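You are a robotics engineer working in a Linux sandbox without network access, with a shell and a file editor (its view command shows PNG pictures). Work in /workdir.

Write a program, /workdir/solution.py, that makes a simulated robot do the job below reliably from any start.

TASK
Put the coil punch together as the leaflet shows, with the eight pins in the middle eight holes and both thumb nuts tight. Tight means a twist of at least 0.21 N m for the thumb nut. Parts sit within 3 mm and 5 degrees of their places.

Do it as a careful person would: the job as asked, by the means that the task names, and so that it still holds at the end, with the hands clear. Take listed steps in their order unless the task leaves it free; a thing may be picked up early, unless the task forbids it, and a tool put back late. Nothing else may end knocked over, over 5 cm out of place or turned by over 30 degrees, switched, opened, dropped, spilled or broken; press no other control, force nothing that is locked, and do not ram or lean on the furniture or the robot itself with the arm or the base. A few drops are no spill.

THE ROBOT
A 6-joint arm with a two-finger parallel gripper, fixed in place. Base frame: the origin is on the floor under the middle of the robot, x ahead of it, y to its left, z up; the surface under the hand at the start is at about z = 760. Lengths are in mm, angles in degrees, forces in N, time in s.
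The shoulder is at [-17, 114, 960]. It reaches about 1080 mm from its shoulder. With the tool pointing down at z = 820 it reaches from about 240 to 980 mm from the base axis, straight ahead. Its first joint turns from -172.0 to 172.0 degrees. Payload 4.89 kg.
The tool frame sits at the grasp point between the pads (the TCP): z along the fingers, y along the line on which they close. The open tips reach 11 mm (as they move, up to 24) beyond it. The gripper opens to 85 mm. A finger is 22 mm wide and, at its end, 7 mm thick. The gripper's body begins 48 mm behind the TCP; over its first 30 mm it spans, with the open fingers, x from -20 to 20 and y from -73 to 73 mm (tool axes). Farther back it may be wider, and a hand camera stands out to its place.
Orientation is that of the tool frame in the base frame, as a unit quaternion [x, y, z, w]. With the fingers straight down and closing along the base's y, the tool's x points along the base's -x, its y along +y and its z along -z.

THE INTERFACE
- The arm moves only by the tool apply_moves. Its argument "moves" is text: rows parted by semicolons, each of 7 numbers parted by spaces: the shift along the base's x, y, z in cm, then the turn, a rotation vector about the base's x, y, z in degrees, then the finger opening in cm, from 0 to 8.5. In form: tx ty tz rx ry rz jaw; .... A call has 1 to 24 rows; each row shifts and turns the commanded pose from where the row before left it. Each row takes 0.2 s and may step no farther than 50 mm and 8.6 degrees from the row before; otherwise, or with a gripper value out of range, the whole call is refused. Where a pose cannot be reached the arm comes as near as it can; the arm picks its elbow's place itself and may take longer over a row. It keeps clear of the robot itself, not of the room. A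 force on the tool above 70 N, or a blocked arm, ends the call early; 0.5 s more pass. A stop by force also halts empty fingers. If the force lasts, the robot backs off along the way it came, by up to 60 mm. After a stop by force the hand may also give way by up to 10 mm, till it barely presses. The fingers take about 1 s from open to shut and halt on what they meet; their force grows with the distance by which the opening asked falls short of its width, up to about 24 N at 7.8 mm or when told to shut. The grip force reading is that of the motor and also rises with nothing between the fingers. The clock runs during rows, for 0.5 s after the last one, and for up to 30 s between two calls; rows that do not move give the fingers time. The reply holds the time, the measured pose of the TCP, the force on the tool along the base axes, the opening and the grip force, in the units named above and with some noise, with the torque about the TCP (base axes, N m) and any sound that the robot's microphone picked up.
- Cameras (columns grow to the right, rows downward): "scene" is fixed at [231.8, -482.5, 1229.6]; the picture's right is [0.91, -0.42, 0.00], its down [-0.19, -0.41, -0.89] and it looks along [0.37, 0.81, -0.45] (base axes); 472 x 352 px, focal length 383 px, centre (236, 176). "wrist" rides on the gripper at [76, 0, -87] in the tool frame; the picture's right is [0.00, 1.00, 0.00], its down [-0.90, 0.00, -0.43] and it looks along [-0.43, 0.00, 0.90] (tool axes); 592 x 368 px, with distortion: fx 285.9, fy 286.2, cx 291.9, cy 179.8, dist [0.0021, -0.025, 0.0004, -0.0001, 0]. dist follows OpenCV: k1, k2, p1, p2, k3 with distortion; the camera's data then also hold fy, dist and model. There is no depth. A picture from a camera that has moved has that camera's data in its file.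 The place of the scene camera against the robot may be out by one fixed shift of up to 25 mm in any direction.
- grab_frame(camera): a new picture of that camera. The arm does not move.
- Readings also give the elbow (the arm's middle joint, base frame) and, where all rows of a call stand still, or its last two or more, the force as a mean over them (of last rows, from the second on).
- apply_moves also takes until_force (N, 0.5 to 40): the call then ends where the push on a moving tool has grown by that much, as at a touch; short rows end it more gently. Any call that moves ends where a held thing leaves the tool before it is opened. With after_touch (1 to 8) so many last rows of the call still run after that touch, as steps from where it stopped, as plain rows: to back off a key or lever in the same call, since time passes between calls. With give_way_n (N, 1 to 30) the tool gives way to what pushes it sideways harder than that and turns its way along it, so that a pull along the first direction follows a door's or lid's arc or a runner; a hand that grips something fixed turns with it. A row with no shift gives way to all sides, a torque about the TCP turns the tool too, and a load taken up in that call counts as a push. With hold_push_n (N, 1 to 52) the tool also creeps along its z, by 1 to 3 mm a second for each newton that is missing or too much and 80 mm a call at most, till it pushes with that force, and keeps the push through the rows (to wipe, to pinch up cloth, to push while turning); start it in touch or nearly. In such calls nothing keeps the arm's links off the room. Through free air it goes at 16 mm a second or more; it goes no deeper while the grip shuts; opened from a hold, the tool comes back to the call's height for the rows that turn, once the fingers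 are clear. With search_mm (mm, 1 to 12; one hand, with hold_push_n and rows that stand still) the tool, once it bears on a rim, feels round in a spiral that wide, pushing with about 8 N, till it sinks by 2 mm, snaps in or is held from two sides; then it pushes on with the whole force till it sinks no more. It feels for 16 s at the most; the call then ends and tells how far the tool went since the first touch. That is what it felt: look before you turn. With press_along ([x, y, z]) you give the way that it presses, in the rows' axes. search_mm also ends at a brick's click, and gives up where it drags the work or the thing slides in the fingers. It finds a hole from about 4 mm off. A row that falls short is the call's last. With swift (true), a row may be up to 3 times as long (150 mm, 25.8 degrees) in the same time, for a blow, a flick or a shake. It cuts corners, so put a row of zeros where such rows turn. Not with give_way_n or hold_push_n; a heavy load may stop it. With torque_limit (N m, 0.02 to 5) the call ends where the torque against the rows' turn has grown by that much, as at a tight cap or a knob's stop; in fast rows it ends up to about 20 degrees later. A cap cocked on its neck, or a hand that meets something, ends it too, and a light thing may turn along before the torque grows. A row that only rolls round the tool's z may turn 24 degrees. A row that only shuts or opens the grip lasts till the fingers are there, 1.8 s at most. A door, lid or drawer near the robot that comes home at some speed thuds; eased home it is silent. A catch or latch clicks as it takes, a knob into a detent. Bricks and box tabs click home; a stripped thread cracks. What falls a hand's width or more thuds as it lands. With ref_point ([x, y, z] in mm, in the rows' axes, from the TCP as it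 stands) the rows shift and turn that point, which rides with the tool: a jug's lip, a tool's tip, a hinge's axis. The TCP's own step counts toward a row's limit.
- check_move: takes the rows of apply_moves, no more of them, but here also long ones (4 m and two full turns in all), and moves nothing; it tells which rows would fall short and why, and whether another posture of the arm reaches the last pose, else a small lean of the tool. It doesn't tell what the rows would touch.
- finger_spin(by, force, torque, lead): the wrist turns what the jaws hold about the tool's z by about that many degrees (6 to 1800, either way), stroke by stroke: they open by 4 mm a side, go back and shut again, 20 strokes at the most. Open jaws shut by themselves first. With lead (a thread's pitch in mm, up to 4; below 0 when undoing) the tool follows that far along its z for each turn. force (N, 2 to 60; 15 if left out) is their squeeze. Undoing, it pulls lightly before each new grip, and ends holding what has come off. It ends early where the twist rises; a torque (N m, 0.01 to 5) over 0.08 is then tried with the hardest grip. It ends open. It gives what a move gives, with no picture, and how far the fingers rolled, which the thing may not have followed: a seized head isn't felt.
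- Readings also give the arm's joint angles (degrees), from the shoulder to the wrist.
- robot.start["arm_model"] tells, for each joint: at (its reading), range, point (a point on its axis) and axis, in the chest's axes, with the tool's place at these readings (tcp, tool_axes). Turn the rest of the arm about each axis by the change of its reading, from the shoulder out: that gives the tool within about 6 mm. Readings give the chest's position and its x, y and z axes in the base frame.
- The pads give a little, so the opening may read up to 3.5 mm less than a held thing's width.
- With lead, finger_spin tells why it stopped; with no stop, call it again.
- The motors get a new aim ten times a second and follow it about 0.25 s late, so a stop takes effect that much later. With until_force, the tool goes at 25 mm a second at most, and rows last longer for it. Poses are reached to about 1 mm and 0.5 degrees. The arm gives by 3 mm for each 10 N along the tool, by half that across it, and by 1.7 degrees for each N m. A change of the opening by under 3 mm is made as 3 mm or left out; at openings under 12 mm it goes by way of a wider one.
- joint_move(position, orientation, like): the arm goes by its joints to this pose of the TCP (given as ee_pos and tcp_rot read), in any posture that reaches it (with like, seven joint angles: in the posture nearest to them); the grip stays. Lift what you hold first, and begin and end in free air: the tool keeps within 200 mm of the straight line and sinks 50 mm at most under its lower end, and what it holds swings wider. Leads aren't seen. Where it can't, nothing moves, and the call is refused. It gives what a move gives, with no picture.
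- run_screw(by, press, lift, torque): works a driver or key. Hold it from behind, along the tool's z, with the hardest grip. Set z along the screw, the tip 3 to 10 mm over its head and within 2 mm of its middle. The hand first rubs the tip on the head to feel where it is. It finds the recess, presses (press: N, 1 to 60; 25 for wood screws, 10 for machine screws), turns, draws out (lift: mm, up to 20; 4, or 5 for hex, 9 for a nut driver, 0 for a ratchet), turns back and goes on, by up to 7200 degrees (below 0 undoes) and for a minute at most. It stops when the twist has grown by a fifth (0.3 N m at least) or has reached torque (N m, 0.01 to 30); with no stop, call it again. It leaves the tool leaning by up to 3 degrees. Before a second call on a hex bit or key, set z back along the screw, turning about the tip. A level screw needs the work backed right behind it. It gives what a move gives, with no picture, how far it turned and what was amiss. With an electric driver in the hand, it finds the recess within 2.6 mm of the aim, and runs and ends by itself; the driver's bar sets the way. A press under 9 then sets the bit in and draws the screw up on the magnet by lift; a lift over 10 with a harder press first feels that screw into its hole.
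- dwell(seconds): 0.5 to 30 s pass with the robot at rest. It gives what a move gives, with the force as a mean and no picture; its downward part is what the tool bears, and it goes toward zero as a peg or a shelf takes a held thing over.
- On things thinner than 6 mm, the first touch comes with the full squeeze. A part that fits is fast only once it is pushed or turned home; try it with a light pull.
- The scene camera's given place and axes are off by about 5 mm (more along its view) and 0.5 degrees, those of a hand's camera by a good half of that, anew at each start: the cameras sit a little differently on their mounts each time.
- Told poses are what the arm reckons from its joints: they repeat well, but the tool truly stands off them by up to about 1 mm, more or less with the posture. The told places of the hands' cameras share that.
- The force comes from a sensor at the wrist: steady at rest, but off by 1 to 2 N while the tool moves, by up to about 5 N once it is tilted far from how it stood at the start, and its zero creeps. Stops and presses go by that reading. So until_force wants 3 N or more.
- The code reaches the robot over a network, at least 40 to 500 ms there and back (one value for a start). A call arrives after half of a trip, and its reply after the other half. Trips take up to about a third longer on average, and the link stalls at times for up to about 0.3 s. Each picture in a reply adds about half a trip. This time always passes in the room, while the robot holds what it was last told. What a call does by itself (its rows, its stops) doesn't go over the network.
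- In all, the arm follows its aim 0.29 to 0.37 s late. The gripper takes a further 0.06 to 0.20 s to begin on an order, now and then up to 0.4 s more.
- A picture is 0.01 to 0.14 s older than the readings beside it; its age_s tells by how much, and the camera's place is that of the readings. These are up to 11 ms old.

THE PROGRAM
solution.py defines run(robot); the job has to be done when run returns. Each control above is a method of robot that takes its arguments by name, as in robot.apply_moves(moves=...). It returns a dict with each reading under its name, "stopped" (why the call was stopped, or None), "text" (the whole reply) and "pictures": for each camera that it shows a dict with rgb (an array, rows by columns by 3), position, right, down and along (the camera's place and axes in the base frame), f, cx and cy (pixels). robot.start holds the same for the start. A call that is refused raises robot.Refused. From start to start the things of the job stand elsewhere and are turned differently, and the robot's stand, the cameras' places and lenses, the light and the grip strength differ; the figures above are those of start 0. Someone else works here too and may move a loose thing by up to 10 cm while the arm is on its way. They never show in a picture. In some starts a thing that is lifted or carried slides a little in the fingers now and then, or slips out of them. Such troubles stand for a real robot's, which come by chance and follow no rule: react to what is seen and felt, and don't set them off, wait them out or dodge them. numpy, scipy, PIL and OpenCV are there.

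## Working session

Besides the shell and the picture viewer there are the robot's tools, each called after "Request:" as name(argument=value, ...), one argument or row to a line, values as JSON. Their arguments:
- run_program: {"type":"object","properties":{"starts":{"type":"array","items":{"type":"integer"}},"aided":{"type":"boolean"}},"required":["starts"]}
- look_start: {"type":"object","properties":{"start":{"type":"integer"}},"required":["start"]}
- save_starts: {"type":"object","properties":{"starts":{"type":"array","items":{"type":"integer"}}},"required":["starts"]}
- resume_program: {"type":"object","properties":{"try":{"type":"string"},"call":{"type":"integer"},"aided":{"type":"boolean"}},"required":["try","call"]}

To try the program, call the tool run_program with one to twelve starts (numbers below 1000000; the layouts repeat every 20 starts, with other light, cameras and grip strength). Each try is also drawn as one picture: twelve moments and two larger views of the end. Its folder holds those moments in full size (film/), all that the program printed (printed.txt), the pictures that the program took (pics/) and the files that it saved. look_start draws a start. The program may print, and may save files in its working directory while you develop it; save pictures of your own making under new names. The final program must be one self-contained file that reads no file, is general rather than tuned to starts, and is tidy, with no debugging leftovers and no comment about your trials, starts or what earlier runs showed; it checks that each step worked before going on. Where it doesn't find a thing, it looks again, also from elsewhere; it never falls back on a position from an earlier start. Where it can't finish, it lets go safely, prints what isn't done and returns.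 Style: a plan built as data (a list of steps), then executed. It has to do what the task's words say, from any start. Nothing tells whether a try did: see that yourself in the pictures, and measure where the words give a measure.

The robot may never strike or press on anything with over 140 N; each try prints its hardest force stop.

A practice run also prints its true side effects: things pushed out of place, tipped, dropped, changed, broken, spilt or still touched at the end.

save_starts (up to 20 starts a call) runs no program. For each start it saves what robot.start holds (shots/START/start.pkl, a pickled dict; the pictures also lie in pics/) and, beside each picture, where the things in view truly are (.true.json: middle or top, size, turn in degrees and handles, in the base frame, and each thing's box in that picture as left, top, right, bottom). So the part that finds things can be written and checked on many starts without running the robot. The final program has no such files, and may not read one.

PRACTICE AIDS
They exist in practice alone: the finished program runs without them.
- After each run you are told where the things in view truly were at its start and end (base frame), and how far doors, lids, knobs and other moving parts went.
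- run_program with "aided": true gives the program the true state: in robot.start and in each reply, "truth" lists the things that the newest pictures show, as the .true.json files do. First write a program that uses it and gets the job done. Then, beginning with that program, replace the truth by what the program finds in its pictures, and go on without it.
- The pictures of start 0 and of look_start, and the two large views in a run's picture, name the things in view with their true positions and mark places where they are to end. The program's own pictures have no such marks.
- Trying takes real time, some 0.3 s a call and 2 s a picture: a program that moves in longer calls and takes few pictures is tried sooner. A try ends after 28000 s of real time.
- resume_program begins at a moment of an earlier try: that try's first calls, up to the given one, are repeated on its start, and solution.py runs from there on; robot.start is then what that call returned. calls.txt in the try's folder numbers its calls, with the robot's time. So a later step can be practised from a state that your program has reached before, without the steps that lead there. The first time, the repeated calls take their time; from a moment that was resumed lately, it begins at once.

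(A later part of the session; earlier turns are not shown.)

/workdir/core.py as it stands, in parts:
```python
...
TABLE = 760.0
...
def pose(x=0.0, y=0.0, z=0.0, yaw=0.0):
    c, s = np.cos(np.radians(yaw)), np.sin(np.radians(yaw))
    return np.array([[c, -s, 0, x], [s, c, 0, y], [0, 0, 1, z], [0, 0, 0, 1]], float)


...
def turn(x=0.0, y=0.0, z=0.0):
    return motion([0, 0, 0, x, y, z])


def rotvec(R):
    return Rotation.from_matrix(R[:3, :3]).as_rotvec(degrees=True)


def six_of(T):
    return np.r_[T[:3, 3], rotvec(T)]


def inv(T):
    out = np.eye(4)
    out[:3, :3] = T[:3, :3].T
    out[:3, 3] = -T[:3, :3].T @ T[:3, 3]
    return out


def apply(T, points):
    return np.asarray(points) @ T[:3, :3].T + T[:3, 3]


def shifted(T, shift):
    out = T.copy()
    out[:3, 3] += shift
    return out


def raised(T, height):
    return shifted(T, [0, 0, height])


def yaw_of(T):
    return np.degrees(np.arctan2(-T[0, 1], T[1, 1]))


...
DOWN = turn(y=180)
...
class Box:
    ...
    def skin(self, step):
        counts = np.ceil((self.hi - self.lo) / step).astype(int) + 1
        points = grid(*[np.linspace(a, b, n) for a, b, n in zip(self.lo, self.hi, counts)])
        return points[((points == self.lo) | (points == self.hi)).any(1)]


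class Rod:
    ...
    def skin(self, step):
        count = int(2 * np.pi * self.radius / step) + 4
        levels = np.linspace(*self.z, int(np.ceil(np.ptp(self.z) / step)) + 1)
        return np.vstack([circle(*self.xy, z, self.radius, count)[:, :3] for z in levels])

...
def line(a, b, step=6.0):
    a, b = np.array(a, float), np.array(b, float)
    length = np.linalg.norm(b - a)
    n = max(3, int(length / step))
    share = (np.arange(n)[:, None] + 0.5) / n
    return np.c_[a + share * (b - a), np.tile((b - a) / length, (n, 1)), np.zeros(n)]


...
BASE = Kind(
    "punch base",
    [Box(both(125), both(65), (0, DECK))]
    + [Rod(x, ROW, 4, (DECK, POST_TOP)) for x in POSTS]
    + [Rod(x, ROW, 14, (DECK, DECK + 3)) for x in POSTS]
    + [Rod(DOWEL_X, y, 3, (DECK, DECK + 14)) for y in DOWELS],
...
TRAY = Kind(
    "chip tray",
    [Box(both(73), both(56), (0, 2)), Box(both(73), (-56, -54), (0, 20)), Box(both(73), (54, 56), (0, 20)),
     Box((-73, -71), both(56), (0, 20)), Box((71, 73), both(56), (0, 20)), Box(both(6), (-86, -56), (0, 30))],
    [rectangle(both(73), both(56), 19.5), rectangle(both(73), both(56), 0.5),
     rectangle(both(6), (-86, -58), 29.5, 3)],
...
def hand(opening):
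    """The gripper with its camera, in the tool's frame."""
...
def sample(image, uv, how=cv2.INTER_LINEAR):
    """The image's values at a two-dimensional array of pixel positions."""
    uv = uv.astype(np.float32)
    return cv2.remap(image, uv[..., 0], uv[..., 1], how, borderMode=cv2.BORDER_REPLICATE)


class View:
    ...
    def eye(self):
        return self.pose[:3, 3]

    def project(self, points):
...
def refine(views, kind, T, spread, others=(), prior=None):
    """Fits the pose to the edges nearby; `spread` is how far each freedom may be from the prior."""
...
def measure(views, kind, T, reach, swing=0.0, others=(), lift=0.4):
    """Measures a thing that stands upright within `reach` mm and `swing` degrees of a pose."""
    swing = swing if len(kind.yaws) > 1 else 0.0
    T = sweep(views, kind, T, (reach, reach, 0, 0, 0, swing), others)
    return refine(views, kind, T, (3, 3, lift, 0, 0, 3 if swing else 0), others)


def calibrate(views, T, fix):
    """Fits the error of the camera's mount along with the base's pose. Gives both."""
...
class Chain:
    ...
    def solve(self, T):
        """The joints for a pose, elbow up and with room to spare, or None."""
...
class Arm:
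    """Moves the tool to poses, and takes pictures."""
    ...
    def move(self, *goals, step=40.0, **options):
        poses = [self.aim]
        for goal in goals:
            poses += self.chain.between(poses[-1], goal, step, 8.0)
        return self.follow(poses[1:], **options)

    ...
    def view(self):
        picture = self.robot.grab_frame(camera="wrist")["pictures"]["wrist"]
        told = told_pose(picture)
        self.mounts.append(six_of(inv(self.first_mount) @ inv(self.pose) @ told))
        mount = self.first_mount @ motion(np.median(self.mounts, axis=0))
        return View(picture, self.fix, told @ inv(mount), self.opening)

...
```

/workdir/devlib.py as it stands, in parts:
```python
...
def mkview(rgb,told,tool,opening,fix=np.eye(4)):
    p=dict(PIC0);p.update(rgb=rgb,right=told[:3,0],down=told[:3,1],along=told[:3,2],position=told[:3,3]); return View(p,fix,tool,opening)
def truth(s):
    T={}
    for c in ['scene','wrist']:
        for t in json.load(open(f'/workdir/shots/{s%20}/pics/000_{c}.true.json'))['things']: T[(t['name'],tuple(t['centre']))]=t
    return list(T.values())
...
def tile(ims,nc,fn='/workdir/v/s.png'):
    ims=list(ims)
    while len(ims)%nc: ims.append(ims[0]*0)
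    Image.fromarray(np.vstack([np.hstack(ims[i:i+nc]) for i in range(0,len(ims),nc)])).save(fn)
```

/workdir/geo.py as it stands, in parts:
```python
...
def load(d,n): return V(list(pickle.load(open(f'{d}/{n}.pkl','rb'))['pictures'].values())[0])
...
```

```bash
cd /workdir && cat src/e_arm.py dev_survey.py devlib.py t_find.py
```

```text
# ---------------------------------------------------------------- the arm

class Chain:
    """The arm's kinematics, to tell in advance which poses it reaches."""

    def __init__(self, start):
        model, used = start["arm_model"], [0, 1, 3, 4, 5, 6]
        chest = np.eye(4)
        chest[:3, :3], chest[:3, 3] = np.array(start["chest axes"]).T, start["chest position"]
        self.home = np.array(model["at"])[used]
        self.limits = np.array(model["range"])[used] + [8, -8]
        self.limits[2, 0] += 12
        self.points = apply(chest, np.array(model["point"])[used])
        self.axes = np.array(model["axis"])[used] @ chest[:3, :3].T
        tool = np.eye(4)
        tool[:3, :3], tool[:3, 3] = np.array(model["tool_axes"]).T, model["tcp"]
        self.tool = chest @ tool

    def forward(self, joints):
        """The tool's pose, and the points and axes of the joints."""
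        T, points, axes = np.eye(4), [], []
        for point, axis, angle in zip(self.points, self.axes, joints - self.home):
            points.append(apply(T, point))
            axes.append(T[:3, :3] @ axis)
            step = turn(*axis * angle)
            step[:3, 3] = point - step[:3, :3] @ point
            T = T @ step
        return T @ self.tool, np.array(points), np.array(axes)

    def azimuth(self, T):
        return np.degrees(np.arctan2(*(T[:2, 3] - self.points[0, :2])[::-1]))

    def solve(self, T):
        """The joints for a pose, elbow up and with room to spare, or None."""
        joints = self.home.copy()
        swing = self.azimuth(T) - self.azimuth(self.tool)
        joints[0] += swing
        joints[5] += swing - wrap(yaw_of(T) - yaw_of(self.tool))
        for _ in range(25):
            now, points, axes = self.forward(joints)
            miss = np.r_[T[:3, 3] - now[:3, 3], 300 * np.radians(rotvec(T[:3, :3] @ now[:3, :3].T))]
            if np.linalg.norm(miss) < 0.5:
                joints[5] = wrap(joints[5])
                within = (joints > self.limits[:, 0]) & (joints < self.limits[:, 1])
                return joints if within.all() else None
            J = np.r_[np.cross(axes, now[:3, 3] - points).T, 300 * axes.T]
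            step = np.degrees(np.linalg.solve(J.T @ J + 100 * np.eye(6), J.T @ miss))
            joints += step / max(1, abs(step).max() / 25)
            joints[2] = max(joints[2], 5)
        return None

    def between(self, A, B, step, swing):
        """Poses from A to B. The tool turns the way round that its last joint allows."""
        yaw = wrap(yaw_of(B) - yaw_of(A))
        if abs(yaw) > 10:
            rolls = [wrap(self.home[5] + self.azimuth(T) - self.azimuth(self.tool) - yaw_of(T) + yaw_of(self.tool))
                     if joints is None else joints[5] for T in (A, B) for joints in [self.solve(T)]]
            wanted = self.azimuth(B) - self.azimuth(A) - (rolls[1] - rolls[0])
            yaw += 360 * np.round((wanted - yaw) / 360)
        lean = rotvec(pose(yaw=-yaw) @ B @ inv(A))
        shift = B[:3, 3] - A[:3, 3]
        n = int(max(1, np.ceil(np.linalg.norm(shift) / step), np.ceil(np.hypot(yaw, np.linalg.norm(lean)) / swing)))
        poses = [pose(yaw=s * yaw) @ turn(*s * lean) @ A for s in np.arange(1, n + 1) / n]
        for i, T in enumerate(poses):
            T[:3, 3] = A[:3, 3] + shift * (i + 1) / n
        return poses


class Arm:
    """Moves the tool to poses, and takes pictures."""

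    def __init__(self, robot):
        self.robot, self.chain = robot, Chain(robot.start)
        self.read(robot.start)
        self.aim, self.jaw = self.pose, min(self.opening, 85.0)
        self.first_mount = inv(self.pose) @ told_pose(robot.start["pictures"]["wrist"])
        self.mounts, self.fix = [np.zeros(6)], np.eye(4)

    def read(self, reply):
        self.reply = reply
        self.pose = np.eye(4)
        self.pose[:3, :3] = Rotation.from_quat(reply["tcp_rot"]).as_matrix()
        self.pose[:3, 3] = reply["ee_pos"]
        self.force, self.torque = np.array(reply["wrist_force"]), np.array(reply["wrist_torque"])
        self.opening = reply["width"]

    def follow(self, poses, jaw=None, rest=0, **options):
        """Runs through the poses, a row each. Tells whether it got to the end without a stop."""
        self.jaw = self.jaw if jaw is None else float(np.clip(jaw, 0, 85))
        poses = list(poses)
        poses += [poses[-1] if poses else self.aim] * rest
        for first in range(0, len(poses), 24):
            rows = []
            for T in poses[first:first + 24]:
                row = np.r_[(T[:3, 3] - self.aim[:3, 3]) / 10, rotvec(T @ inv(self.aim)), self.jaw / 10]
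                rows.append(" ".join(f"{value:.4f}" for value in row))
                self.aim = T
            self.read(self.robot.apply_moves(moves="; ".join(rows), **options))
            if self.reply["stopped"]:
                self.aim = self.pose
                return False
        return True

    def move(self, *goals, step=40.0, **options):
        poses = [self.aim]
        for goal in goals:
            poses += self.chain.between(poses[-1], goal, step, 8.0)
        return self.follow(poses[1:], **options)

    def grip(self, opening):
        self.follow([], jaw=opening, rest=3)

    def view(self):
        picture = self.robot.grab_frame(camera="wrist")["pictures"]["wrist"]
        told = told_pose(picture)
        self.mounts.append(six_of(inv(self.first_mount) @ inv(self.pose) @ told))
        mount = self.first_mount @ motion(np.median(self.mounts, axis=0))
        return View(picture, self.fix, told @ inv(mount), self.opening)

    def scene(self):
        return View(self.robot.grab_frame(camera="scene")["pictures"]["scene"])


import pickle
def overlook(point):
    """A tool pose from which the camera looks down at a point of the table."""
    radius, azimuth = np.hypot(*point), np.degrees(np.arctan2(point[1], point[0]))
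    reach = np.clip(radius - 35, 380, 780)
    lean = max(0.0, np.degrees(np.arctan2(radius - reach + 76, 445)) - 14)
    return pose(yaw=azimuth) @ pose(reach, 0, TABLE + 360) @ DOWN @ turn(y=-0.8 * lean)
def run(robot):
    arm=Arm(robot)
    arm.move(shifted(arm.aim,[0,0,1120-arm.aim[2,3]]), overlook(arm.aim[:2,3]*0.1),jaw=85)
    best=None
    for v in (View(robot.start['pictures']['scene']),arm.scene()):
        T,sc=find_leaflet([v],pose(850,100,TABLE,-90),(300,750),18,24,18)
        T,sc=find_leaflet([v],T,(24,24),4,6,10)
        if best is None or sc>best[1]: best=(T,sc,v)
    T,sc,v=best
    print(T[:2,3],yaw_of(T),sc)
    views=[]
    ys=T[1,3]+np.array([130,-130,-390,-650])
    if abs(arm.aim[1,3]-ys[0])>abs(arm.aim[1,3]-ys[-1]): ys=ys[::-1]
    for i,y in enumerate(ys):
        for x in (470,720,970)[::1-2*(i%2)]:
            if x>T[0,3] and y>T[1,3]-150: continue
            arm.move(overlook((x,y)),rest=1)
            views.append(arm.view())
    pickle.dump(dict(leaf=T,views=[(v.rgb.astype(np.uint8),v.told,v.tool,v.opening) for v in views]),open('survey.pkl','wb'))
import pickle,json,time,glob,sys
from PIL import Image
from core import *
np.set_printoptions(precision=1,suppress=True,linewidth=200)
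PIC0=pickle.load(open('/workdir/shots/0/start.pkl','rb'))['pictures']['wrist']
def mkview(rgb,told,tool,opening,fix=np.eye(4)):
    p=dict(PIC0);p.update(rgb=rgb,right=told[:3,0],down=told[:3,1],along=told[:3,2],position=told[:3,3]); return View(p,fix,tool,opening)
def truth(s):
    T={}
    for c in ['scene','wrist']:
        for t in json.load(open(f'/workdir/shots/{s%20}/pics/000_{c}.true.json'))['things']: T[(t['name'],tuple(t['centre']))]=t
    return list(T.values())
def overlay(view,things,sc=2,others=()):
    im=cv2.resize(view.rgb.astype(np.uint8),None,fx=sc,fy=sc,interpolation=cv2.INTER_CUBIC)
    for t in things:
        o=Outline(view,t.kind,t.pose,others)
        if len(o.uv)<4: continue
        m,f=o.match(1.5)
        for u,ok in zip((o.uv+.5)*sc-.5,f&(abs(m)<.7)): cv2.circle(im,tuple(np.round(u).astype(int).tolist()),1,(0,255,0) if ok else (255,0,255),-1)
    return im
def tile(ims,nc,fn='/workdir/v/s.png'):
    ims=list(ims)
    while len(ims)%nc: ims.append(ims[0]*0)
    Image.fromarray(np.vstack([np.hstack(ims[i:i+nc]) for i in range(0,len(ims),nc)])).save(fn)
from devlib import *
ims=[]
for f in sorted(glob.glob(sys.argv[1])):
    s=int(f.split('start')[1].split('/')[0]); d=pickle.load(open(f,'rb')); views=[mkview(*x) for x in d['views']]
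    t0=time.time()
    T,sc=find_leaflet(views,d['leaf'],(180,180),18,12,18); T,sc=find_leaflet(views,T,(16,16),4,5,10)
    leaf=leaflet_thing(T); t1=time.time()
    M=Map(views,(250,T[1,3]-850),(1200,T[1,3]+480),leaf)
    taken=[];tr=truth(s);line=''
    for k,n in ((BASE,1),(TRAY,1),(BLOCK,1),(CARRIER,1),(STRIPPER,1),(BAR,1),(STOP,1),(NUT,2),(SPRING,2)):
        th=M.find(k,taken,n); taken+=th
        if len(th)<n: line+=f' MISSING {k.name};'
        for t in th:
            c=[x for x in tr if x['name']==k.name]
            if not c: continue
            c=min(c,key=lambda x:np.hypot(*(np.array(x['centre'][:2])-t.pose[:2,3])))
            p=apply(t.pose,[0,-15 if k is TRAY else 0,0])
            e=np.hypot(*(np.array(c['centre'][:2])-p[:2])); a=wrap(yaw_of(t.pose)-c['yaw']) if len(k.yaws)>1 else 0
            if k in(BAR,STOP): a=(a+90)%180-90
            line+=f' {k.name.split()[-1][:5]} {e:.0f}/{a:.0f}/{t.pose[2,3]-c["foot_top_z"][0]:.0f}'
    print(s,T[:2,3],round(yaw_of(T)),round(sc,2),f'{t1-t0:.1f}s {time.time()-t1:.1f}s',line,flush=True)
    P=np.dstack([M.xy,np.full(M.xy.shape[:2],TABLE+14)])
    im=sum(w[...,None]*sample(v.rgb,v.project(P)) for v,w in zip(views,M.weights))/(sum(M.weights)[...,None]+1e-9)
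    for t in taken+[leaf]:
        m=t.covers(M.xy); im[m&~ndimage.binary_erosion(m)]=(255,0,255)
    ims.append(im.astype(np.uint8)[::-1,::-1])
tile([i[:,:664] for i in ims[:6]],3)
```

```bash
cd /workdir && ls runs runs/004_start1 v | head -120; python3 -c "
from devlib import *
for t in truth(0): print(t)
"; cat runs/004_start1/printed.txt | head -20
```

```text
runs:
002_start1
003_start0
004_start1
005_start1
006_start1
007_start20
007_start21
007_start22
007_start23
007_start24
007_start25
007_start26
007_start27
007_start28
007_start29

runs/004_start1:
bars0.pkl
bars1.pkl
base0.pkl
base1.pkl
base2.pkl
base3.pkl
base4.pkl
base5.pkl
base6.pkl
calls.txt
film
film.png
nut0.pkl
nut1.pkl
pbar0.pkl
pbar1.pkl
pics
pins0.pkl
pins1.pkl
printed.txt
solution.py
spr0.pkl
spr1.pkl
stop0.pkl
tray0.pkl
tray1.pkl

v:
leaf.png
m_scene0.png
m_scene1.png
m_wrist0.png
m_wrist1.png
s.png
s1.png
{'name': 'punch base', 'centre': [603.0, 352.0, 823.0], 'size': [250.0, 130.0, 125.0], 'yaw': 41.0, 'tilt': 0, 'foot_top_z': [760.0, 885.0], 'box': [148, 100, 321, 264]}
{'name': 'chip tray', 'centre': [783.0, 71.0, 775.0], 'size': [149.0, 142.0, 30.0], 'yaw': -87.0, 'tilt': 0, 'foot_top_z': [760.0, 790.0], 'box': [54, 235, 134, 300]}
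{'name': 'paper stop', 'centre': [465.0, 135.0, 770.0], 'size': [20.0, 56.0, 20.0], 'yaw': -8.0, 'tilt': 0, 'foot_top_z': [760.0, 780.0], 'box': [58, 88, 108, 110]}
{'name': 'stripper plate', 'centre': [566.0, 625.0, 777.0], 'size': [230.0, 34.0, 6.0], 'yaw': -58.0, 'tilt': 0, 'foot_top_z': [774.0, 780.0], 'box': [343, 119, 492, 208]}
{'name': 'pin carrier', 'centre': [622.0, 659.0, 780.0], 'size': [230.0, 34.0, 12.0], 'yaw': -58.0, 'tilt': 0, 'foot_top_z': [774.0, 786.0], 'box': [360, 155, 505, 238]}
{'name': 'pressure bar', 'centre': [677.0, 693.0, 784.0], 'size': [230.0, 28.0, 21.0], 'yaw': -58.0, 'tilt': 0, 'foot_top_z': [774.0, 795.0], 'box': [378, 191, 517, 265]}
{'name': 'punch pin', 'centre': [620.0, 133.0, 790.0], 'size': [11.0, 11.0, 51.0], 'yaw': -93.0, 'tilt': 0, 'foot_top_z': [764.0, 815.0], 'box': [91, 198, 107, 212]}
{'name': 'punch pin', 'centre': [619.0, 103.0, 790.0], 'size': [11.0, 11.0, 51.0], 'yaw': -93.0, 'tilt': 0, 'foot_top_z': [764.0, 815.0], 'box': [72, 197, 88, 211]}
{'name': 'punch pin', 'centre': [617.0, 73.0, 790.0], 'size': [11.0, 11.0, 51.0], 'yaw': -93.0, 'tilt': 0, 'foot_top_z': [764.0, 815.0], 'box': [53, 196, 70, 210]}
{'name': 'punch pin', 'centre': [615.0, 43.0, 790.0], 'size': [11.0, 11.0, 51.0], 'yaw': -93.0, 'tilt': 0, 'foot_top_z': [764.0, 815.0], 'box': [34, 195, 52, 209]}
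{'name': 'punch pin', 'centre': [656.0, 131.0, 790.0], 'size': [11.0, 11.0, 51.0], 'yaw': -93.0, 'tilt': 0, 'foot_top_z': [764.0, 815.0], 'box': [97, 217, 112, 231]}
{'name': 'punch pin', 'centre': [655.0, 101.0, 790.0], 'size': [11.0, 11.0, 51.0], 'yaw': -93.0, 'tilt': 0, 'foot_top_z': [764.0, 815.0], 'box': [78, 216, 94, 230]}
{'name': 'punch pin', 'centre': [653.0, 71.0, 790.0], 'size': [11.0, 11.0, 51.0], 'yaw': -93.0, 'tilt': 0, 'foot_top_z': [764.0, 815.0], 'box': [59, 215, 76, 229]}
{'name': 'punch pin', 'centre': [651.0, 41.0, 790.0], 'size': [11.0, 11.0, 51.0], 'yaw': -93.0, 'tilt': 0, 'foot_top_z': [764.0, 815.0], 'box': [41, 213, 59, 228]}
{'name': 'die spring', 'centre': [551.0, 112.0, 772.0], 'size': [18.0, 18.0, 25.0], 'yaw': 6.0, 'tilt': 0, 'foot_top_z': [760.0, 785.0], 'box': [74, 148, 95, 164]}
{'name': 'die spring', 'centre': [439.0, 15.0, 772.0], 'size': [18.0, 18.0, 25.0], 'yaw': -79.0, 'tilt': 0, 'foot_top_z': [760.0, 785.0], 'box': [-15, 76, 11, 91]}
base0 [751. 161. 967.] [751.2, 161.3, 967.1]
base1 [700. 212. 967.] [699.2, 212.4, 966.8]
base2 [700. 110. 967.] [699.2, 112.2, 966.7]
base3 [775. 161. 940.] [774.7, 162.9, 940.7]
base4 [610. 161. 889.] [609.5, 163.5, 890.0]
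base5 [728. 261. 918.] [728.1, 263.2, 918.0]
base6 [682. 230. 877.] [681.2, 232.5, 877.3]
pins0 [799. -68. 867.] [798.6, -65.7, 868.1]
pins1 [726. -68. 871.] [725.8, -65.2, 871.3]
stop0 [ 543. -180.  822.] [543.0, -177.5, 822.8]
spr0 [602. 204. 817.] [601.8, 206.7, 818.0]
spr1 [572. 204. 843.] [572.2, 206.4, 844.1]
bars0 [689. 507. 862.] [688.6, 509.8, 862.7]
bars1 [589. 495. 897.] [588.0, 497.4, 897.4]
pbar0 [872. 416. 882.] [860.6, 420.7, 882.8]
pbar1 [819. 421. 888.] [808.1, 425.6, 888.4]
tray0 [1011.  -80.  914.] [999.9, -74.6, 914.7]
tray1 [944. -80. 897.] [932.8, -75.1, 896.9]
nut0 [696. -20. 817.] [684.4, -15.0, 818.0]
nut1 [619. -70. 843.] [607.6, -65.4, 843.7]
```

View /workdir/start0/pics/000_wrist.png

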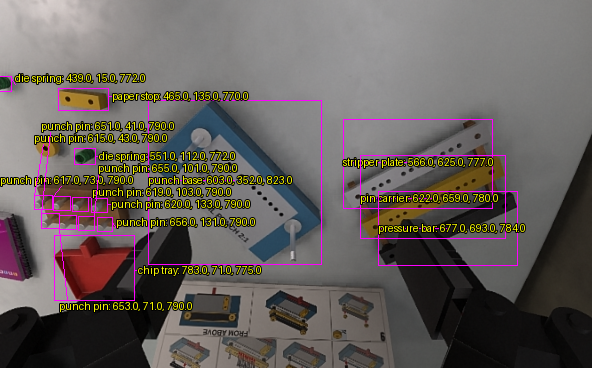

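```bash
cd /workdir && cat sheet.py; cat t_leaf.py; python3 -c "
from devlib import *
for s in range(20):
    import collections
    print(s, dict(collections.Counter(t['name'].split()[-1] for t in truth(s))))
"
```

```text
import pickle,numpy as np,sys,cv2
from PIL import Image
d=sys.argv[1]; sc=float(sys.argv[2]); nc=int(sys.argv[3]); ims=[]
for n in sys.argv[4:]:
    im=np.ascontiguousarray(list(pickle.load(open(f'{d}/{n}.pkl','rb'))['pictures'].values())[0]['rgb'])
    im=cv2.resize(im,None,fx=sc,fy=sc,interpolation=cv2.INTER_CUBIC)
    cv2.putText(im,n,(5,20),0,0.6,(255,0,0),2); ims.append(im)
while len(ims)%nc: ims.append(ims[0]*0)
Image.fromarray(np.vstack([np.hstack(ims[i:i+nc]) for i in range(0,len(ims),nc)])).save('v/s.png')
from core import *
import pickle,time
from PIL import Image
ims=[]
for s in range(20):
    d=pickle.load(open(f'shots/{s}/start.pkl','rb')); v=View(d['pictures']['scene'])
    t=time.time()
    T,sc=find_leaflet([v],pose(850,100,TABLE,-90),(300,750),18,24,18)
    T2,sc2=find_leaflet([v],T,(24,24),4,6,10)
    print(s,T[:2,3],round(yaw_of(T)),round(sc,2),T2[:2,3],round(yaw_of(T2)),round(sc2,2),round(time.time()-t,1))
    im=np.ascontiguousarray(d['pictures']['scene']['rgb'])
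    c=v.project(apply(T2,[[-210,0,0],[210,0,0],[210,151,262],[-210,151,262]]))
    cv2.polylines(im,[c.astype(np.int32)],True,(255,0,0),1); ims.append(cv2.resize(im,None,fx=.6,fy=.6,interpolation=cv2.INTER_AREA))
    ch=Chain(d); q=ch.solve(pose(900,100,820,30)@DOWN)
Image.fromarray(np.vstack([np.hstack(ims[i:i+5]) for i in range(0,20,5)])).save('v/s.png')
0 {'base': 1, 'tray': 1, 'stop': 1, 'plate': 1, 'carrier': 1, 'bar': 1, 'pin': 8, 'spring': 2}
1 {'base': 1, 'tray': 1, 'stop': 1, 'plate': 1, 'carrier': 1, 'bar': 1, 'pin': 8, 'spring': 2}
2 {'base': 1, 'tray': 1, 'stop': 1, 'plate': 1, 'carrier': 1, 'bar': 1, 'pin': 8, 'spring': 2}
3 {'base': 1, 'tray': 1, 'stop': 1, 'plate': 1, 'carrier': 1, 'bar': 1, 'pin': 8, 'spring': 2}
4 {'base': 1, 'tray': 1, 'stop': 1, 'plate': 1, 'carrier': 1, 'bar': 1, 'pin': 8, 'spring': 2}
5 {'base': 1, 'tray': 1, 'stop': 1, 'plate': 1, 'carrier': 1, 'bar': 1, 'pin': 8, 'spring': 2}
6 {'base': 1, 'tray': 1, 'stop': 1, 'plate': 1, 'carrier': 1, 'bar': 1, 'pin': 3, 'spring': 2, 'nut': 2, 'notebook': 3}
7 {'base': 1, 'tray': 1, 'stop': 1, 'plate': 1, 'carrier': 1, 'bar': 1, 'pin': 8, 'spring': 2}
8 {'base': 1, 'tray': 1, 'stop': 1, 'plate': 1, 'carrier': 1, 'bar': 1, 'pin': 8, 'spring': 2}
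9 {'base': 1, 'tray': 1, 'stop': 1, 'plate': 1, 'carrier': 1, 'bar': 1, 'pin': 8, 'spring': 2}
10 {'base': 1, 'tray': 1, 'stop': 1, 'plate': 1, 'carrier': 1, 'bar': 1, 'pin': 8, 'spring': 2}
11 {'base': 1, 'tray': 1, 'stop': 1, 'plate': 1, 'carrier': 1, 'bar': 1, 'pin': 8, 'spring': 2}
12 {'base': 1, 'tray': 1, 'stop': 1, 'plate': 1, 'carrier': 1, 'bar': 1, 'pin': 8, 'spring': 2}
13 {'base': 1, 'tray': 1, 'stop': 1, 'plate': 1, 'carrier': 1, 'bar': 1, 'pin': 8, 'spring': 2}
14 {'base': 1, 'tray': 1, 'stop': 1, 'plate': 1, 'carrier': 1, 'bar': 1, 'pin': 8, 'spring': 2}
15 {'base': 1, 'tray': 1, 'stop': 1, 'plate': 1, 'carrier': 1, 'bar': 1, 'pin': 8, 'spring': 2}
16 {'base': 1, 'tray': 1, 'stop': 1, 'plate': 1, 'carrier': 1, 'bar': 1, 'pin': 8, 'spring': 2}
17 {'base': 1, 'tray': 1, 'stop': 1, 'plate': 1, 'carrier': 1, 'bar': 1, 'pin': 8, 'spring': 2}
18 {'base': 1, 'tray': 1, 'stop': 1, 'plate': 1, 'carrier': 1, 'bar': 1, 'pin': 8, 'spring': 2}
19 {'base': 1, 'tray': 1, 'stop': 1, 'plate': 1, 'carrier': 1, 'bar': 1, 'pin': 8, 'spring': 2}
```

```bash
cd /workdir && python3 -c "
from devlib import *
for s in range(20):
    d=pickle.load(open(f'shots/{s}/start.pkl','rb'))
    T={t['name']:t for t in truth(s)}
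    f=lambda n:'%s(%d,%d,%d)'%(n.split()[-1],*T[n]['centre'][:2],T[n]['yaw']) if n in T else ''
    print(s,d['ee_pos'],d['chest position'],d['arm_model']['point'][0],*[f(n) for n in ('punch base','chip tray','pin carrier','pressure bar','paper stop')])
"; OMP_NUM_THREADS=1 python3 t_leaf.py
```

```text
0 [461.6, 433.5, 1102.7] [0.2, 0.0, 960.0] [60.0, 0.0, 0.0] base(603,352,41) tray(783,71,-87) carrier(622,659,-58) bar(677,693,-58) stop(465,135,-8)
1 [560.2, 9.3, 1026.9] [0.1, 0.1, 959.9] [60.0, 0.0, 0.0] base(700,161,-90) tray(1010,-80,37) carrier(662,503,-80) bar(814,421,85) stop(484,-203,-69)
2 [560.6, 4.9, 1108.3] [0.2, -0.1, 960.0] [60.0, 0.0, 0.0] base(728,342,-94) tray(846,74,-166) carrier(658,650,-122) bar(713,616,-122) stop(493,-7,-27)
3 [622.8, -9.1, 1103.8] [-0.2, -0.1, 960.0] [60.0, 0.0, 0.0] base(583,167,166) tray(868,-67,-102) carrier(591,426,-124) bar(775,328,-91) stop(372,74,176)
4 [221.5, 396.8, 1086.6] [-0.0, 0.1, 960.0] [60.0, 0.0, 0.0] base(750,301,-94) tray(990,11,83) carrier(690,612,-85) bar(755,617,-85) stop(634,178,16)
5 [555.8, -73.1, 1066.7] [-0.0, 0.4, 960.1] [60.0, 0.0, 0.0] base(527,352,-99) tray(939,66,11) carrier(634,619,-96) bar(699,613,-96) stop(589,71,10)
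6 [623.4, -85.2, 1040.4] [-0.3, -0.0, 960.2] [60.0, 0.0, 0.0] base(721,270,-85) tray(1043,63,10) carrier(688,587,-91) bar(753,587,-91) stop(665,-159,94)
7 [287.1, 517.4, 1020.5] [-0.1, -0.0, 960.0] [60.0, 0.0, 0.0] base(424,305,-66) tray(674,231,168) carrier(657,553,-81) bar(721,563,-81) stop(598,-258,-61)
8 [366.2, 412.6, 1088.5] [0.1, 0.1, 960.0] [60.0, 0.0, 0.0] base(732,236,-91) tray(850,-36,-113) carrier(697,549,-91) bar(817,510,-89) stop(587,122,-33)
9 [393.0, 377.3, 1026.2] [-0.1, -0.1, 960.1] [60.0, 0.0, 0.0] base(756,185,-116) tray(1021,-74,121) carrier(746,491,-61) bar(913,520,-84) stop(559,-21,73)
10 [535.9, 30.1, 1063.0] [0.0, 0.1, 960.0] [60.0, 0.0, 0.0] base(683,216,-177) tray(1049,-93,-162) carrier(798,454,-63) bar(856,483,-63) stop(871,66,-6)
11 [200.0, -455.5, 1033.7] [-0.0, 0.1, 960.0] [60.0, 0.0, 0.0] base(652,-213,2) tray(815,-471,63) carrier(670,73,-88) bar(510,11,-106) stop(441,-584,149)
12 [415.4, 451.1, 1016.2] [0.0, 0.0, 960.1] [60.0, 0.0, 0.0] base(761,114,-95) tray(860,-147,-6) carrier(713,443,-87) bar(498,402,63) stop(623,78,27)
13 [558.8, -52.3, 1098.8] [-0.2, 0.0, 960.1] [60.0, 0.0, 0.0] base(756,210,-89) tray(969,-19,73) carrier(667,526,-56) bar(721,563,-56) stop(577,186,-7)
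14 [302.0, 356.2, 1093.1] [-0.0, -0.0, 960.1] [60.0, 0.0, 0.0] base(833,137,-78) tray(917,-126,-100) carrier(781,443,-92) bar(846,440,-92) stop(672,57,-113)
15 [557.2, -60.8, 1093.4] [0.2, -0.0, 960.0] [60.0, 0.0, 0.0] base(738,215,-91) tray(905,34,-177) carrier(728,511,-90) bar(510,529,108) stop(612,-22,-5)
16 [611.7, -171.3, 1086.8] [0.1, -0.0, 959.9] [60.0, 0.0, 0.0] base(621,204,6) tray(944,-73,31) carrier(691,420,-90) bar(756,420,-90) stop(591,-190,44)
17 [296.8, 503.8, 1048.7] [0.2, 0.0, 960.1] [60.0, 0.0, 0.0] base(628,295,124) tray(976,52,-88) carrier(647,595,-79) bar(711,607,-79) stop(602,-90,78)
18 [321.6, 310.6, 1093.6] [0.1, 0.1, 959.9] [60.0, 0.0, 0.0] base(550,101,-20) tray(910,-126,148) carrier(626,429,-108) bar(688,409,-108) stop(757,-123,-124)
19 [373.1, 407.6, 1021.8] [-0.1, 0.0, 959.9] [60.0, 0.0, 0.0] base(580,357,177) tray(865,62,-110) carrier(654,588,-96) bar(719,582,-96) stop(480,224,-7)
0 [850. 460.] -90 0.45 [862. 476.] -91 0.54 1.8
1 [886. 370.] -90 0.5 [898. 382.] -86 0.58 1.4
2 [922. 550.] -96 0.51 [922. 550.] -96 0.57 1.4
3 [868. 280.] -90 0.55 [864. 280.] -90 0.6 1.4
4 [940. 442.] -96 0.57 [956. 450.] -96 0.65 1.4
5 [904. 478.] -102 0.59 [908. 482.] -101 0.63 1.4
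6 [742. 298.] -84 0.23 [754. 302.] -83 0.25 1.4
7 [886. 262.] -90 0.56 [886. 270.] -91 0.65 1.4
8 [868. 334.] -84 0.52 [876. 350.] -85 0.59 1.4
9 [994. 316.] -96 0.58 [1006.  320.] -92 0.65 1.4
10 [976. 298.] -84 0.56 [972. 294.] -84 0.65 1.4
11 [832. -98.] -90 0.53 [844. -74.] -91 0.61 1.4
12 [904. 244.] -84 0.6 [916. 264.] -84 0.64 1.4
13 [922. 352.] -90 0.5 [930. 360.] -86 0.6 1.5
14 [1030.  262.] -96 0.56 [1034.  262.] -95 0.62 1.6
15 [868. 370.] -96 0.3 [880. 382.] -96 0.39 1.7
16 [886. 424.] -90 0.36 [890. 428.] -89 0.41 1.7
17 [850. 442.] -90 0.52 [866. 450.] -90 0.63 1.9
18 [796. 280.] -90 0.55 [800. 288.] -89 0.59 1.8
19 [886. 460.] -96 0.53 [902. 476.] -93 0.59 1.9
```

```bash
cd /workdir && cat > dev_x1.py <<'EOF'

import pickle
def aim_camera(arm, point, dist, az, lean):
    """camera looks at point along azimuth az, leaning `lean` from straight down"""
    d=np.array([np.cos(np.radians(az))*np.sin(np.radians(lean)),np.sin(np.radians(az))*np.sin(np.radians(lean)),-np.cos(np.radians(lean))])
    T=pose(yaw=az)@turn(y=-(lean-25.5+8))@DOWN
    cam=(T@arm.first_mount)[:3,3]
    T[:3,3]=np.array(point)-dist*d-cam
    return T
def run(robot):
    arm=Arm(robot); out={}
    def shot(n,T):
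        ok=arm.chain.solve(T) is not None
        low=min(apply(T,np.vstack([s.skin(8) for s in hand(85)]))[:,2])
        print(n,T[:3,3].round(),ok,round(low))
        if not ok: return
        up=shifted(T,[0,0,max(0,1000-T[2,3])])
        arm.move(shifted(arm.aim,[0,0,max(0,1000-arm.aim[2,3])]),up,T,rest=1); v=arm.view(); out[n]=(v.rgb.astype(np.uint8),v.told,v.tool,v.opening)
    B=pose(728,342,TABLE,-94)
    for i,y in enumerate((-90,0,90)):
        T=pose(700,342,1010,y)@DOWN
        shot(f'cal{i}',T)
    shot('cal3',pose(640,300,1040,0)@DOWN)
    shot('slot0',aim_camera(arm,apply(B,[0,-65,20]),260,-4,55))
    shot('slot1',aim_camera(arm,apply(B,[50,-65,20]),230,-4,40))
    shot('slot2',aim_camera(arm,apply(B,[-50,-65,20]),250,20,50))
    shot('slot3',aim_camera(arm,apply(B,[0,-65,20]),300,-4,68))
    C=np.array([846,74,775.])
    shot('tray0',aim_camera(arm,C,200,0,15))
    shot('tray1',aim_camera(arm,C,220,0,45))
    shot('tray2',aim_camera(arm,C,220,60,35))
    shot('tray3',aim_camera(arm,C,220,-70,35))
    R=np.array([658,650,775.])
    shot('rest0',aim_camera(arm,R,280,50,20))
    shot('rest1',aim_camera(arm,R,280,110,30))
    pickle.dump(out,open('x.pkl','wb'))
    # positioning
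    T=pose(600,342,900,0)@DOWN
    arm.move(raised(T,100),T,rest=1)
    rng=np.random.default_rng(0)
    for i in range(6):
        G=shifted(T,np.r_[rng.uniform(-30,30,2),0])@pose(yaw=rng.uniform(-20,20))
        off=np.zeros(6); line=''
        arm.move(raised(G,15))
        for k in range(4):
            C=pose(*off[:3])@shifted(turn(*off[3:])@shifted(G,-G[:3,3]),G[:3,3])
            if i<3: arm.move(raised(C,12),C,step=6)
            else: arm.move(C)
            e=np.r_[G[:3,3]-arm.pose[:3,3],rotvec(G@inv(arm.pose))]
            off+=e; print(i,k,e.round(2))
EOF
cat core.py dev_x1.py > solution.py
```

```text
(no output)
```

Request:
run_program(
  starts=[2],
)

```text
start 2: the program ran to its end; ended at 97 s after 59 calls; force stops 0; side effects: none; picture: runs/008_start2/film.png
truly, at the start (base frame, mm): punch base middle [728.0, 342.0, 823.0], turned -94.0 degrees; chip tray middle [846.0, 74.0, 775.0], turned -166.0 degrees; paper stop middle [493.0, -7.0, 770.0], turned -27.0 degrees; stripper plate middle [603.0, 684.0, 777.0], turned -122.0 degrees; pin carrier middle [658.0, 650.0, 780.0], turned -122.0 degrees; pressure bar middle [713.0, 616.0, 784.0], turned -122.0 degrees; punch pin middle [655.0, 146.0, 790.0], turned -89.0 degrees; punch pin middle [656.0, 116.0, 790.0], turned -89.0 degrees; punch pin middle [656.0, 86.0, 790.0], turned -89.0 degrees; punch pin middle [656.0, 56.0, 790.0], turned -89.0 degrees; punch pin middle [691.0, 146.0, 790.0], turned -89.0 degrees; punch pin middle [692.0, 116.0, 790.0], turned -89.0 degrees; punch pin middle [692.0, 86.0, 790.0], turned -89.0 degrees; punch pin middle [692.0, 56.0, 790.0], turned -89.0 degrees; die spring middle [568.0, 464.0, 772.0], turned 25.0 degrees;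 die spring middle [598.0, 379.0, 772.0], turned 83.0 degrees
truly, at the end (base frame, mm): punch base middle [728.0, 342.0, 823.0], turned -94.0 degrees; chip tray middle [846.0, 74.0, 775.0], turned -166.0 degrees; paper stop middle [493.0, -7.0, 770.0], turned -27.0 degrees; stripper plate middle [603.0, 684.0, 777.0], turned -122.0 degrees; pin carrier middle [658.0, 650.0, 780.0], turned -122.0 degrees; pressure bar middle [713.0, 616.0, 784.0], turned -122.0 degrees; punch pin middle [655.0, 146.0, 790.0], turned -89.0 degrees; punch pin middle [656.0, 116.0, 790.0], turned -89.0 degrees; punch pin middle [656.0, 86.0, 790.0], turned -89.0 degrees; punch pin middle [656.0, 56.0, 790.0], turned -89.0 degrees; punch pin middle [691.0, 146.0, 790.0], turned -89.0 degrees; punch pin middle [692.0, 116.0, 790.0], turned -89.0 degrees; punch pin middle [692.0, 86.0, 790.0], turned -89.0 degrees; punch pin middle [692.0, 56.0, 790.0], turned -89.0 degrees; die spring middle [568.0, 464.0, 772.0], turned 25.0 degrees; die spring middle [598.0, 379.0, 772.0], turned 83.0 degrees
cal0 [ 700.  342. 1010.] True 999
cal1 [ 700.  342. 1010.] True 999
cal2 [ 700.  342. 1010.] True 999
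cal3 [ 640.  300. 1040.] True 1029
slot0 [564. 353. 907.] True 892
slot1 [616. 300. 905.] True 891
slot2 [592. 369. 909.] True 894
slot3 [502. 358. 896.] True 861
tray0 [867.  74. 878.] True 867
tray1 [799.  74. 889.] True 874
tray2 [833.  51. 895.] True 882
tray3 [837.  99. 895.] True 882
rest0 [648. 638. 955.] True 943
rest1 [674. 607. 949.] True 936
0 0 [1.82 1.49 0.5  0.09 0.13 0.06]
0 1 [ 0.12 -0.21 -0.5   0.09  0.13  0.06]
0 2 [-0.28 -0.21  0.1  -0.19 -0.26  0.06]
0 3 [ 0.02  0.39 -0.4   0.09  0.13  0.06]
1 0 [ 1.69  1.5   0.1  -0.   -0.    0.04]
1 1 [-0.41 -0.    0.   -0.   -0.    0.04]
1 2 [-0.21 -0.   -0.1  -0.   -0.    0.04]
1 3 [-0.11  0.1   0.   -0.   -0.    0.04]
2 0 [1.1  1.47 0.3  0.   0.11 0.2 ]
2 1 [ 0.2  -0.13  0.    0.    0.11  0.2 ]
2 2 [ 0.4  -0.03 -0.1   0.    0.11 -0.37]
2 3 [-0.4   0.07  0.3  -0.35 -0.22  0.2 ]
3 0 [ 1.1   1.95 -0.3  -0.   -0.    0.19]
3 1 [ 0.1  -0.85  1.   -0.   -0.    0.19]
3 2 [-0.3   0.15 -0.2   0.   -0.   -0.39]
3 3 [-0.2  -0.05 -0.1  -0.   -0.    0.19]
4 0 [ 1.04  1.02  0.2  -0.22  0.13  0.22]
4 1 [ 0.44  0.12  0.4   0.33 -0.14  0.22]
4 2 [-0.26 -0.58 -0.3  -0.22  0.13 -0.24]
4 3 [ 0.34  0.22  0.5   0.33 -0.14 -0.35]
5 0 [1.04 0.49 1.   0.12 0.11 0.17]
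5 1 [ 0.24  0.49  0.2   0.11 -0.    0.17]
5 2 [-0.06 -0.01 -0.3  -0.12 -0.34 -0.17]
5 3 [-0.06 -0.11 -0.5   0.23  0.23 -0.17]
```

```bash
cd /workdir && cat > t_x.py <<'EOF'
from devlib import *
d=pickle.load(open('runs/008_start2/x.pkl','rb'))
V={n:mkview(*x) for n,x in d.items()}
t=time.time()
fix,B=calibrate([V[f'cal{i}'] for i in range(4)],pose(731,340,TABLE,-93),np.eye(4))
print(six_of(fix),B[:3,3],yaw_of(B),time.time()-t)
V={n:mkview(*x,fix) for n,x in d.items()}
pickle.dump((fix,B),open('/tmp/fix.pkl','wb'))
tile([cv2.resize(V[n].rgb.astype(np.uint8)[:260,96:496],None,fx=1.8,fy=1.8,interpolation=cv2.INTER_CUBIC) for n in ('slot0','slot1','slot2','slot3','tray0','tray1','tray2','tray3')],2)
EOF
OMP_NUM_THREADS=1 python3 t_x.py
```

```text
[ 3.1 -1.7  1.4 -0.1  0.1  0.1] [726.9 343.1 760. ] -93.87178367940895 0.5690276622772217
```

View /workdir/v/s.png

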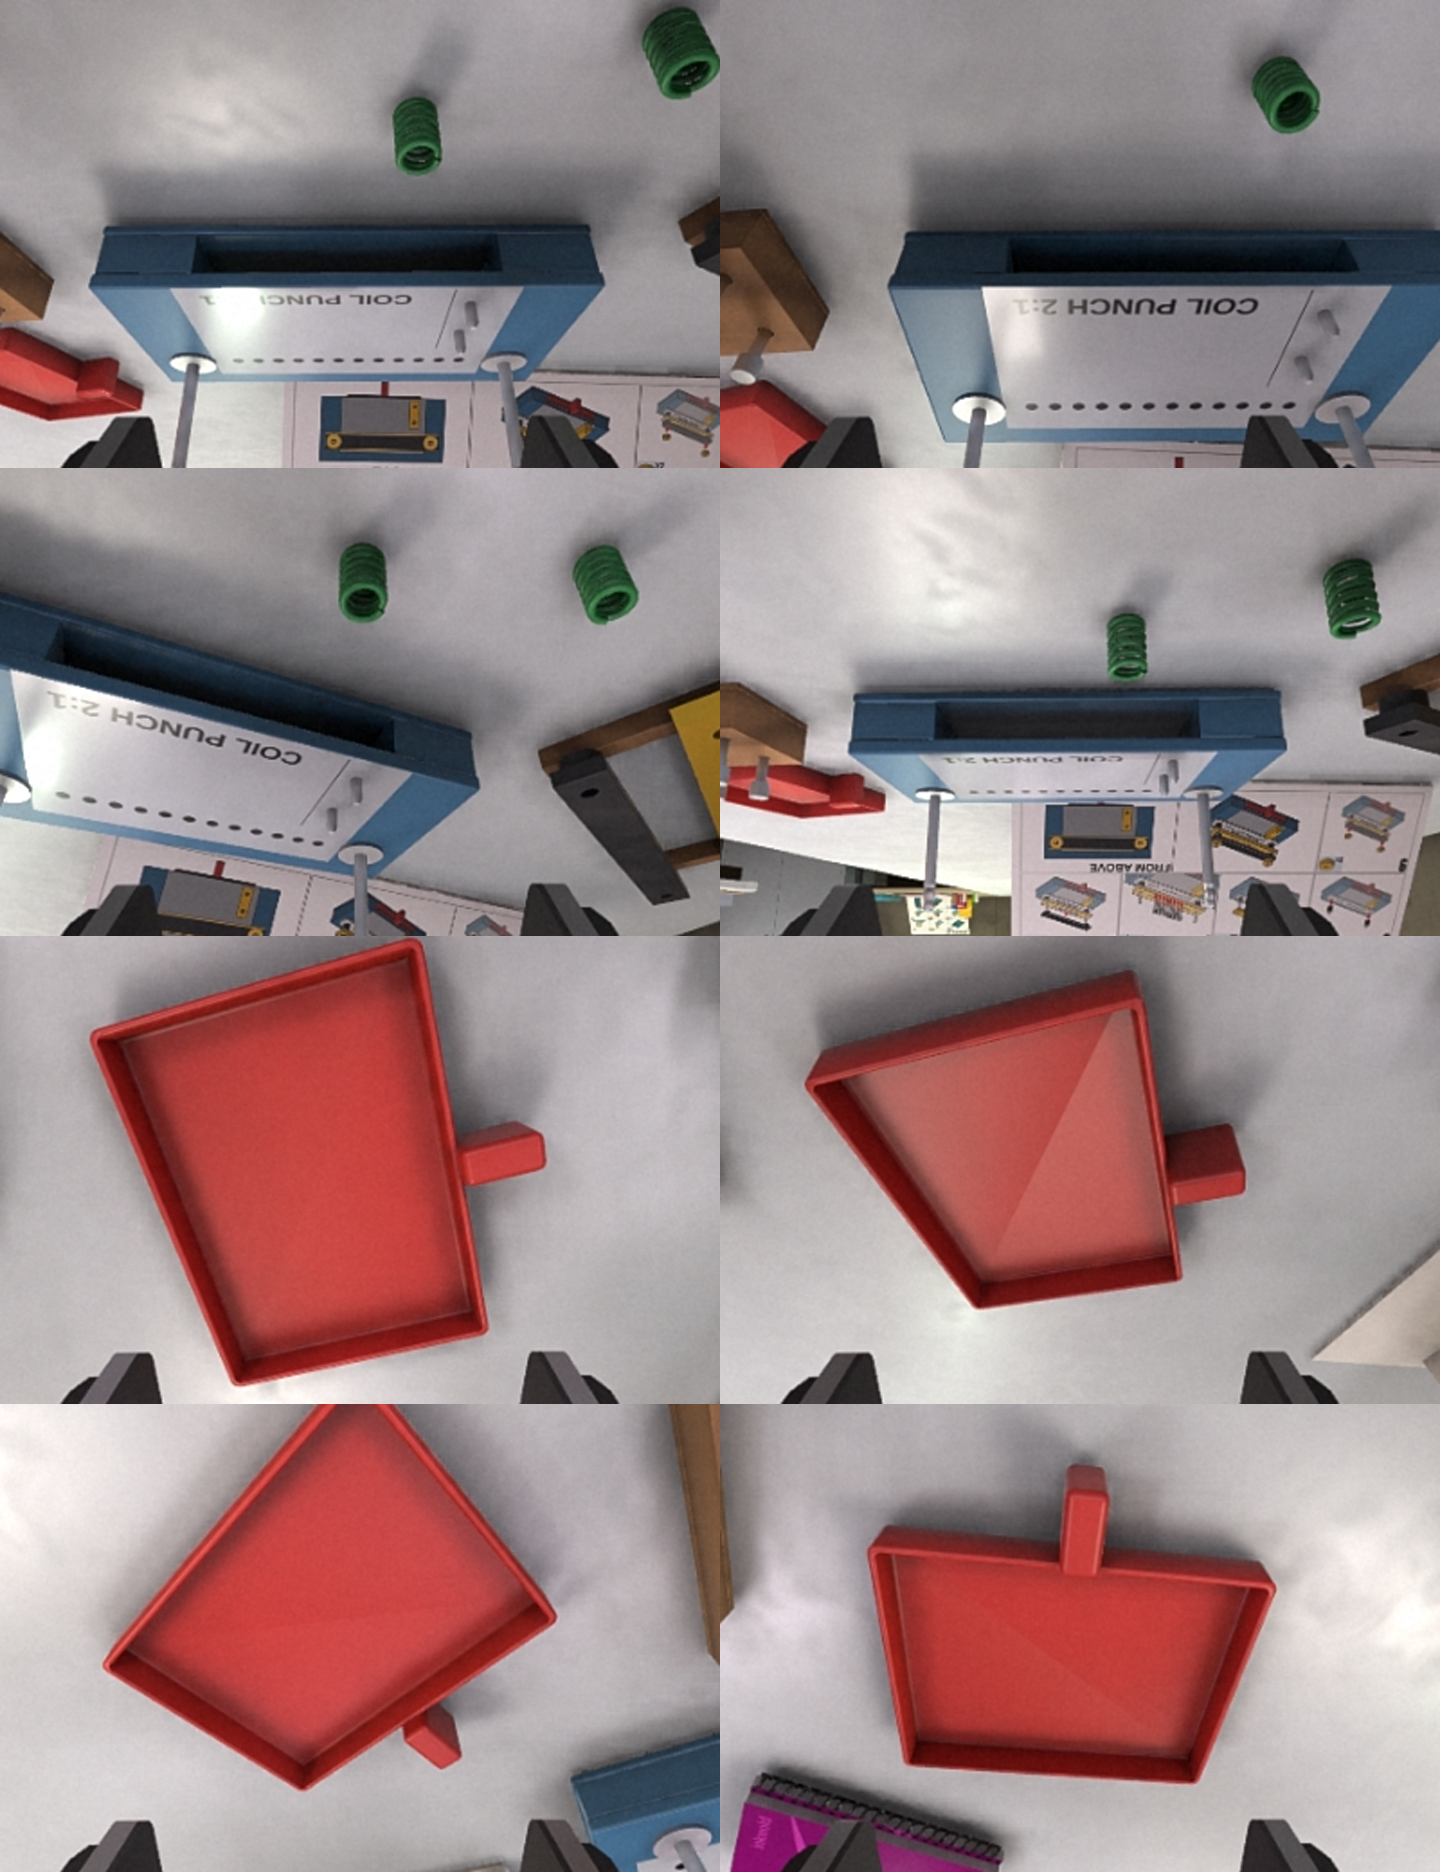

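```bash
cd /workdir && cat > t_x2.py <<'EOF'
from devlib import *
d=pickle.load(open('runs/008_start2/x.pkl','rb'))
fix,B=pickle.load(open('/tmp/fix.pkl','rb'))
V={n:mkview(*x,fix) for n,x in d.items()}
def rect(v,T,f,a,b,k=5,gam=0.6):
    A,Bq=np.meshgrid(np.arange(a[0],a[1],1/k),np.arange(b[1],b[0],-1/k))
    im=sample(v.rgb,v.project(apply(T,f(A,Bq))),cv2.INTER_CUBIC).clip(0,255)
    im=(255*(im/255)**gam).astype(np.uint8).copy()
    for x in range(int(np.ceil(a[0]/10))*10,int(a[1]),10): cv2.line(im,(int((x-a[0])*k),0),(int((x-a[0])*k),6 if x%50 else 14),(255,255,0),1)
    for y in range(int(np.ceil(b[0]/5))*5,int(b[1]),5): 
        for x0 in range(0,im.shape[1],150): cv2.line(im,(x0,int((b[1]-y)*k)),(x0+(5 if y%10 else 12),int((b[1]-y)*k)),(255,255,0),1)
    return im
if __name__=='__main__':
  ims=[]
  for n in ('slot0','slot1','slot3'):
    f=refine([V[n]],BASE,B,(3,3,3,.5,.5,2)); print(n,six_of(inv(B)@f.pose),f.support)
    ims.append(rect(V[n],f.pose,lambda A,Z:np.dstack([A,-65+0*A,Z]),(-130,130),(-5,45)))
  tile(ims,1)
  T=measure([V[f'tray{i}'] for i in range(4)],TRAY,pose(846,74,TABLE,-166)@pose(0,15),6,3); print(T.pose[:3,3],yaw_of(T.pose),T.support)
  T=T.pose; ims=[]
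  for i,z in ((0,20),(3,20),(0,30),(3,30)):
    ims.append(rect(V[f'tray{i}'],T,lambda A,Y:np.dstack([A,Y,z+0*A]),(-80,80),(-92,62),4,.9))
  tile(ims,2,'v/s1.png')
EOF
OMP_NUM_THREADS=1 python3 t_x2.py
```

```text
slot0 [ 0.4 -0.1  0.1  0.   0.  -0.1] 0.9373040752351097
slot1 [-0.1 -0.1  0.6  0.  -0.  -0.1] 0.9385665529010239
slot3 [ 0.4 -0.3  0.5  0.1 -0.  -0.1] 0.9254658385093167
[847.5  60.8 760.5] -165.97020818350992 0.7879924953095685
```

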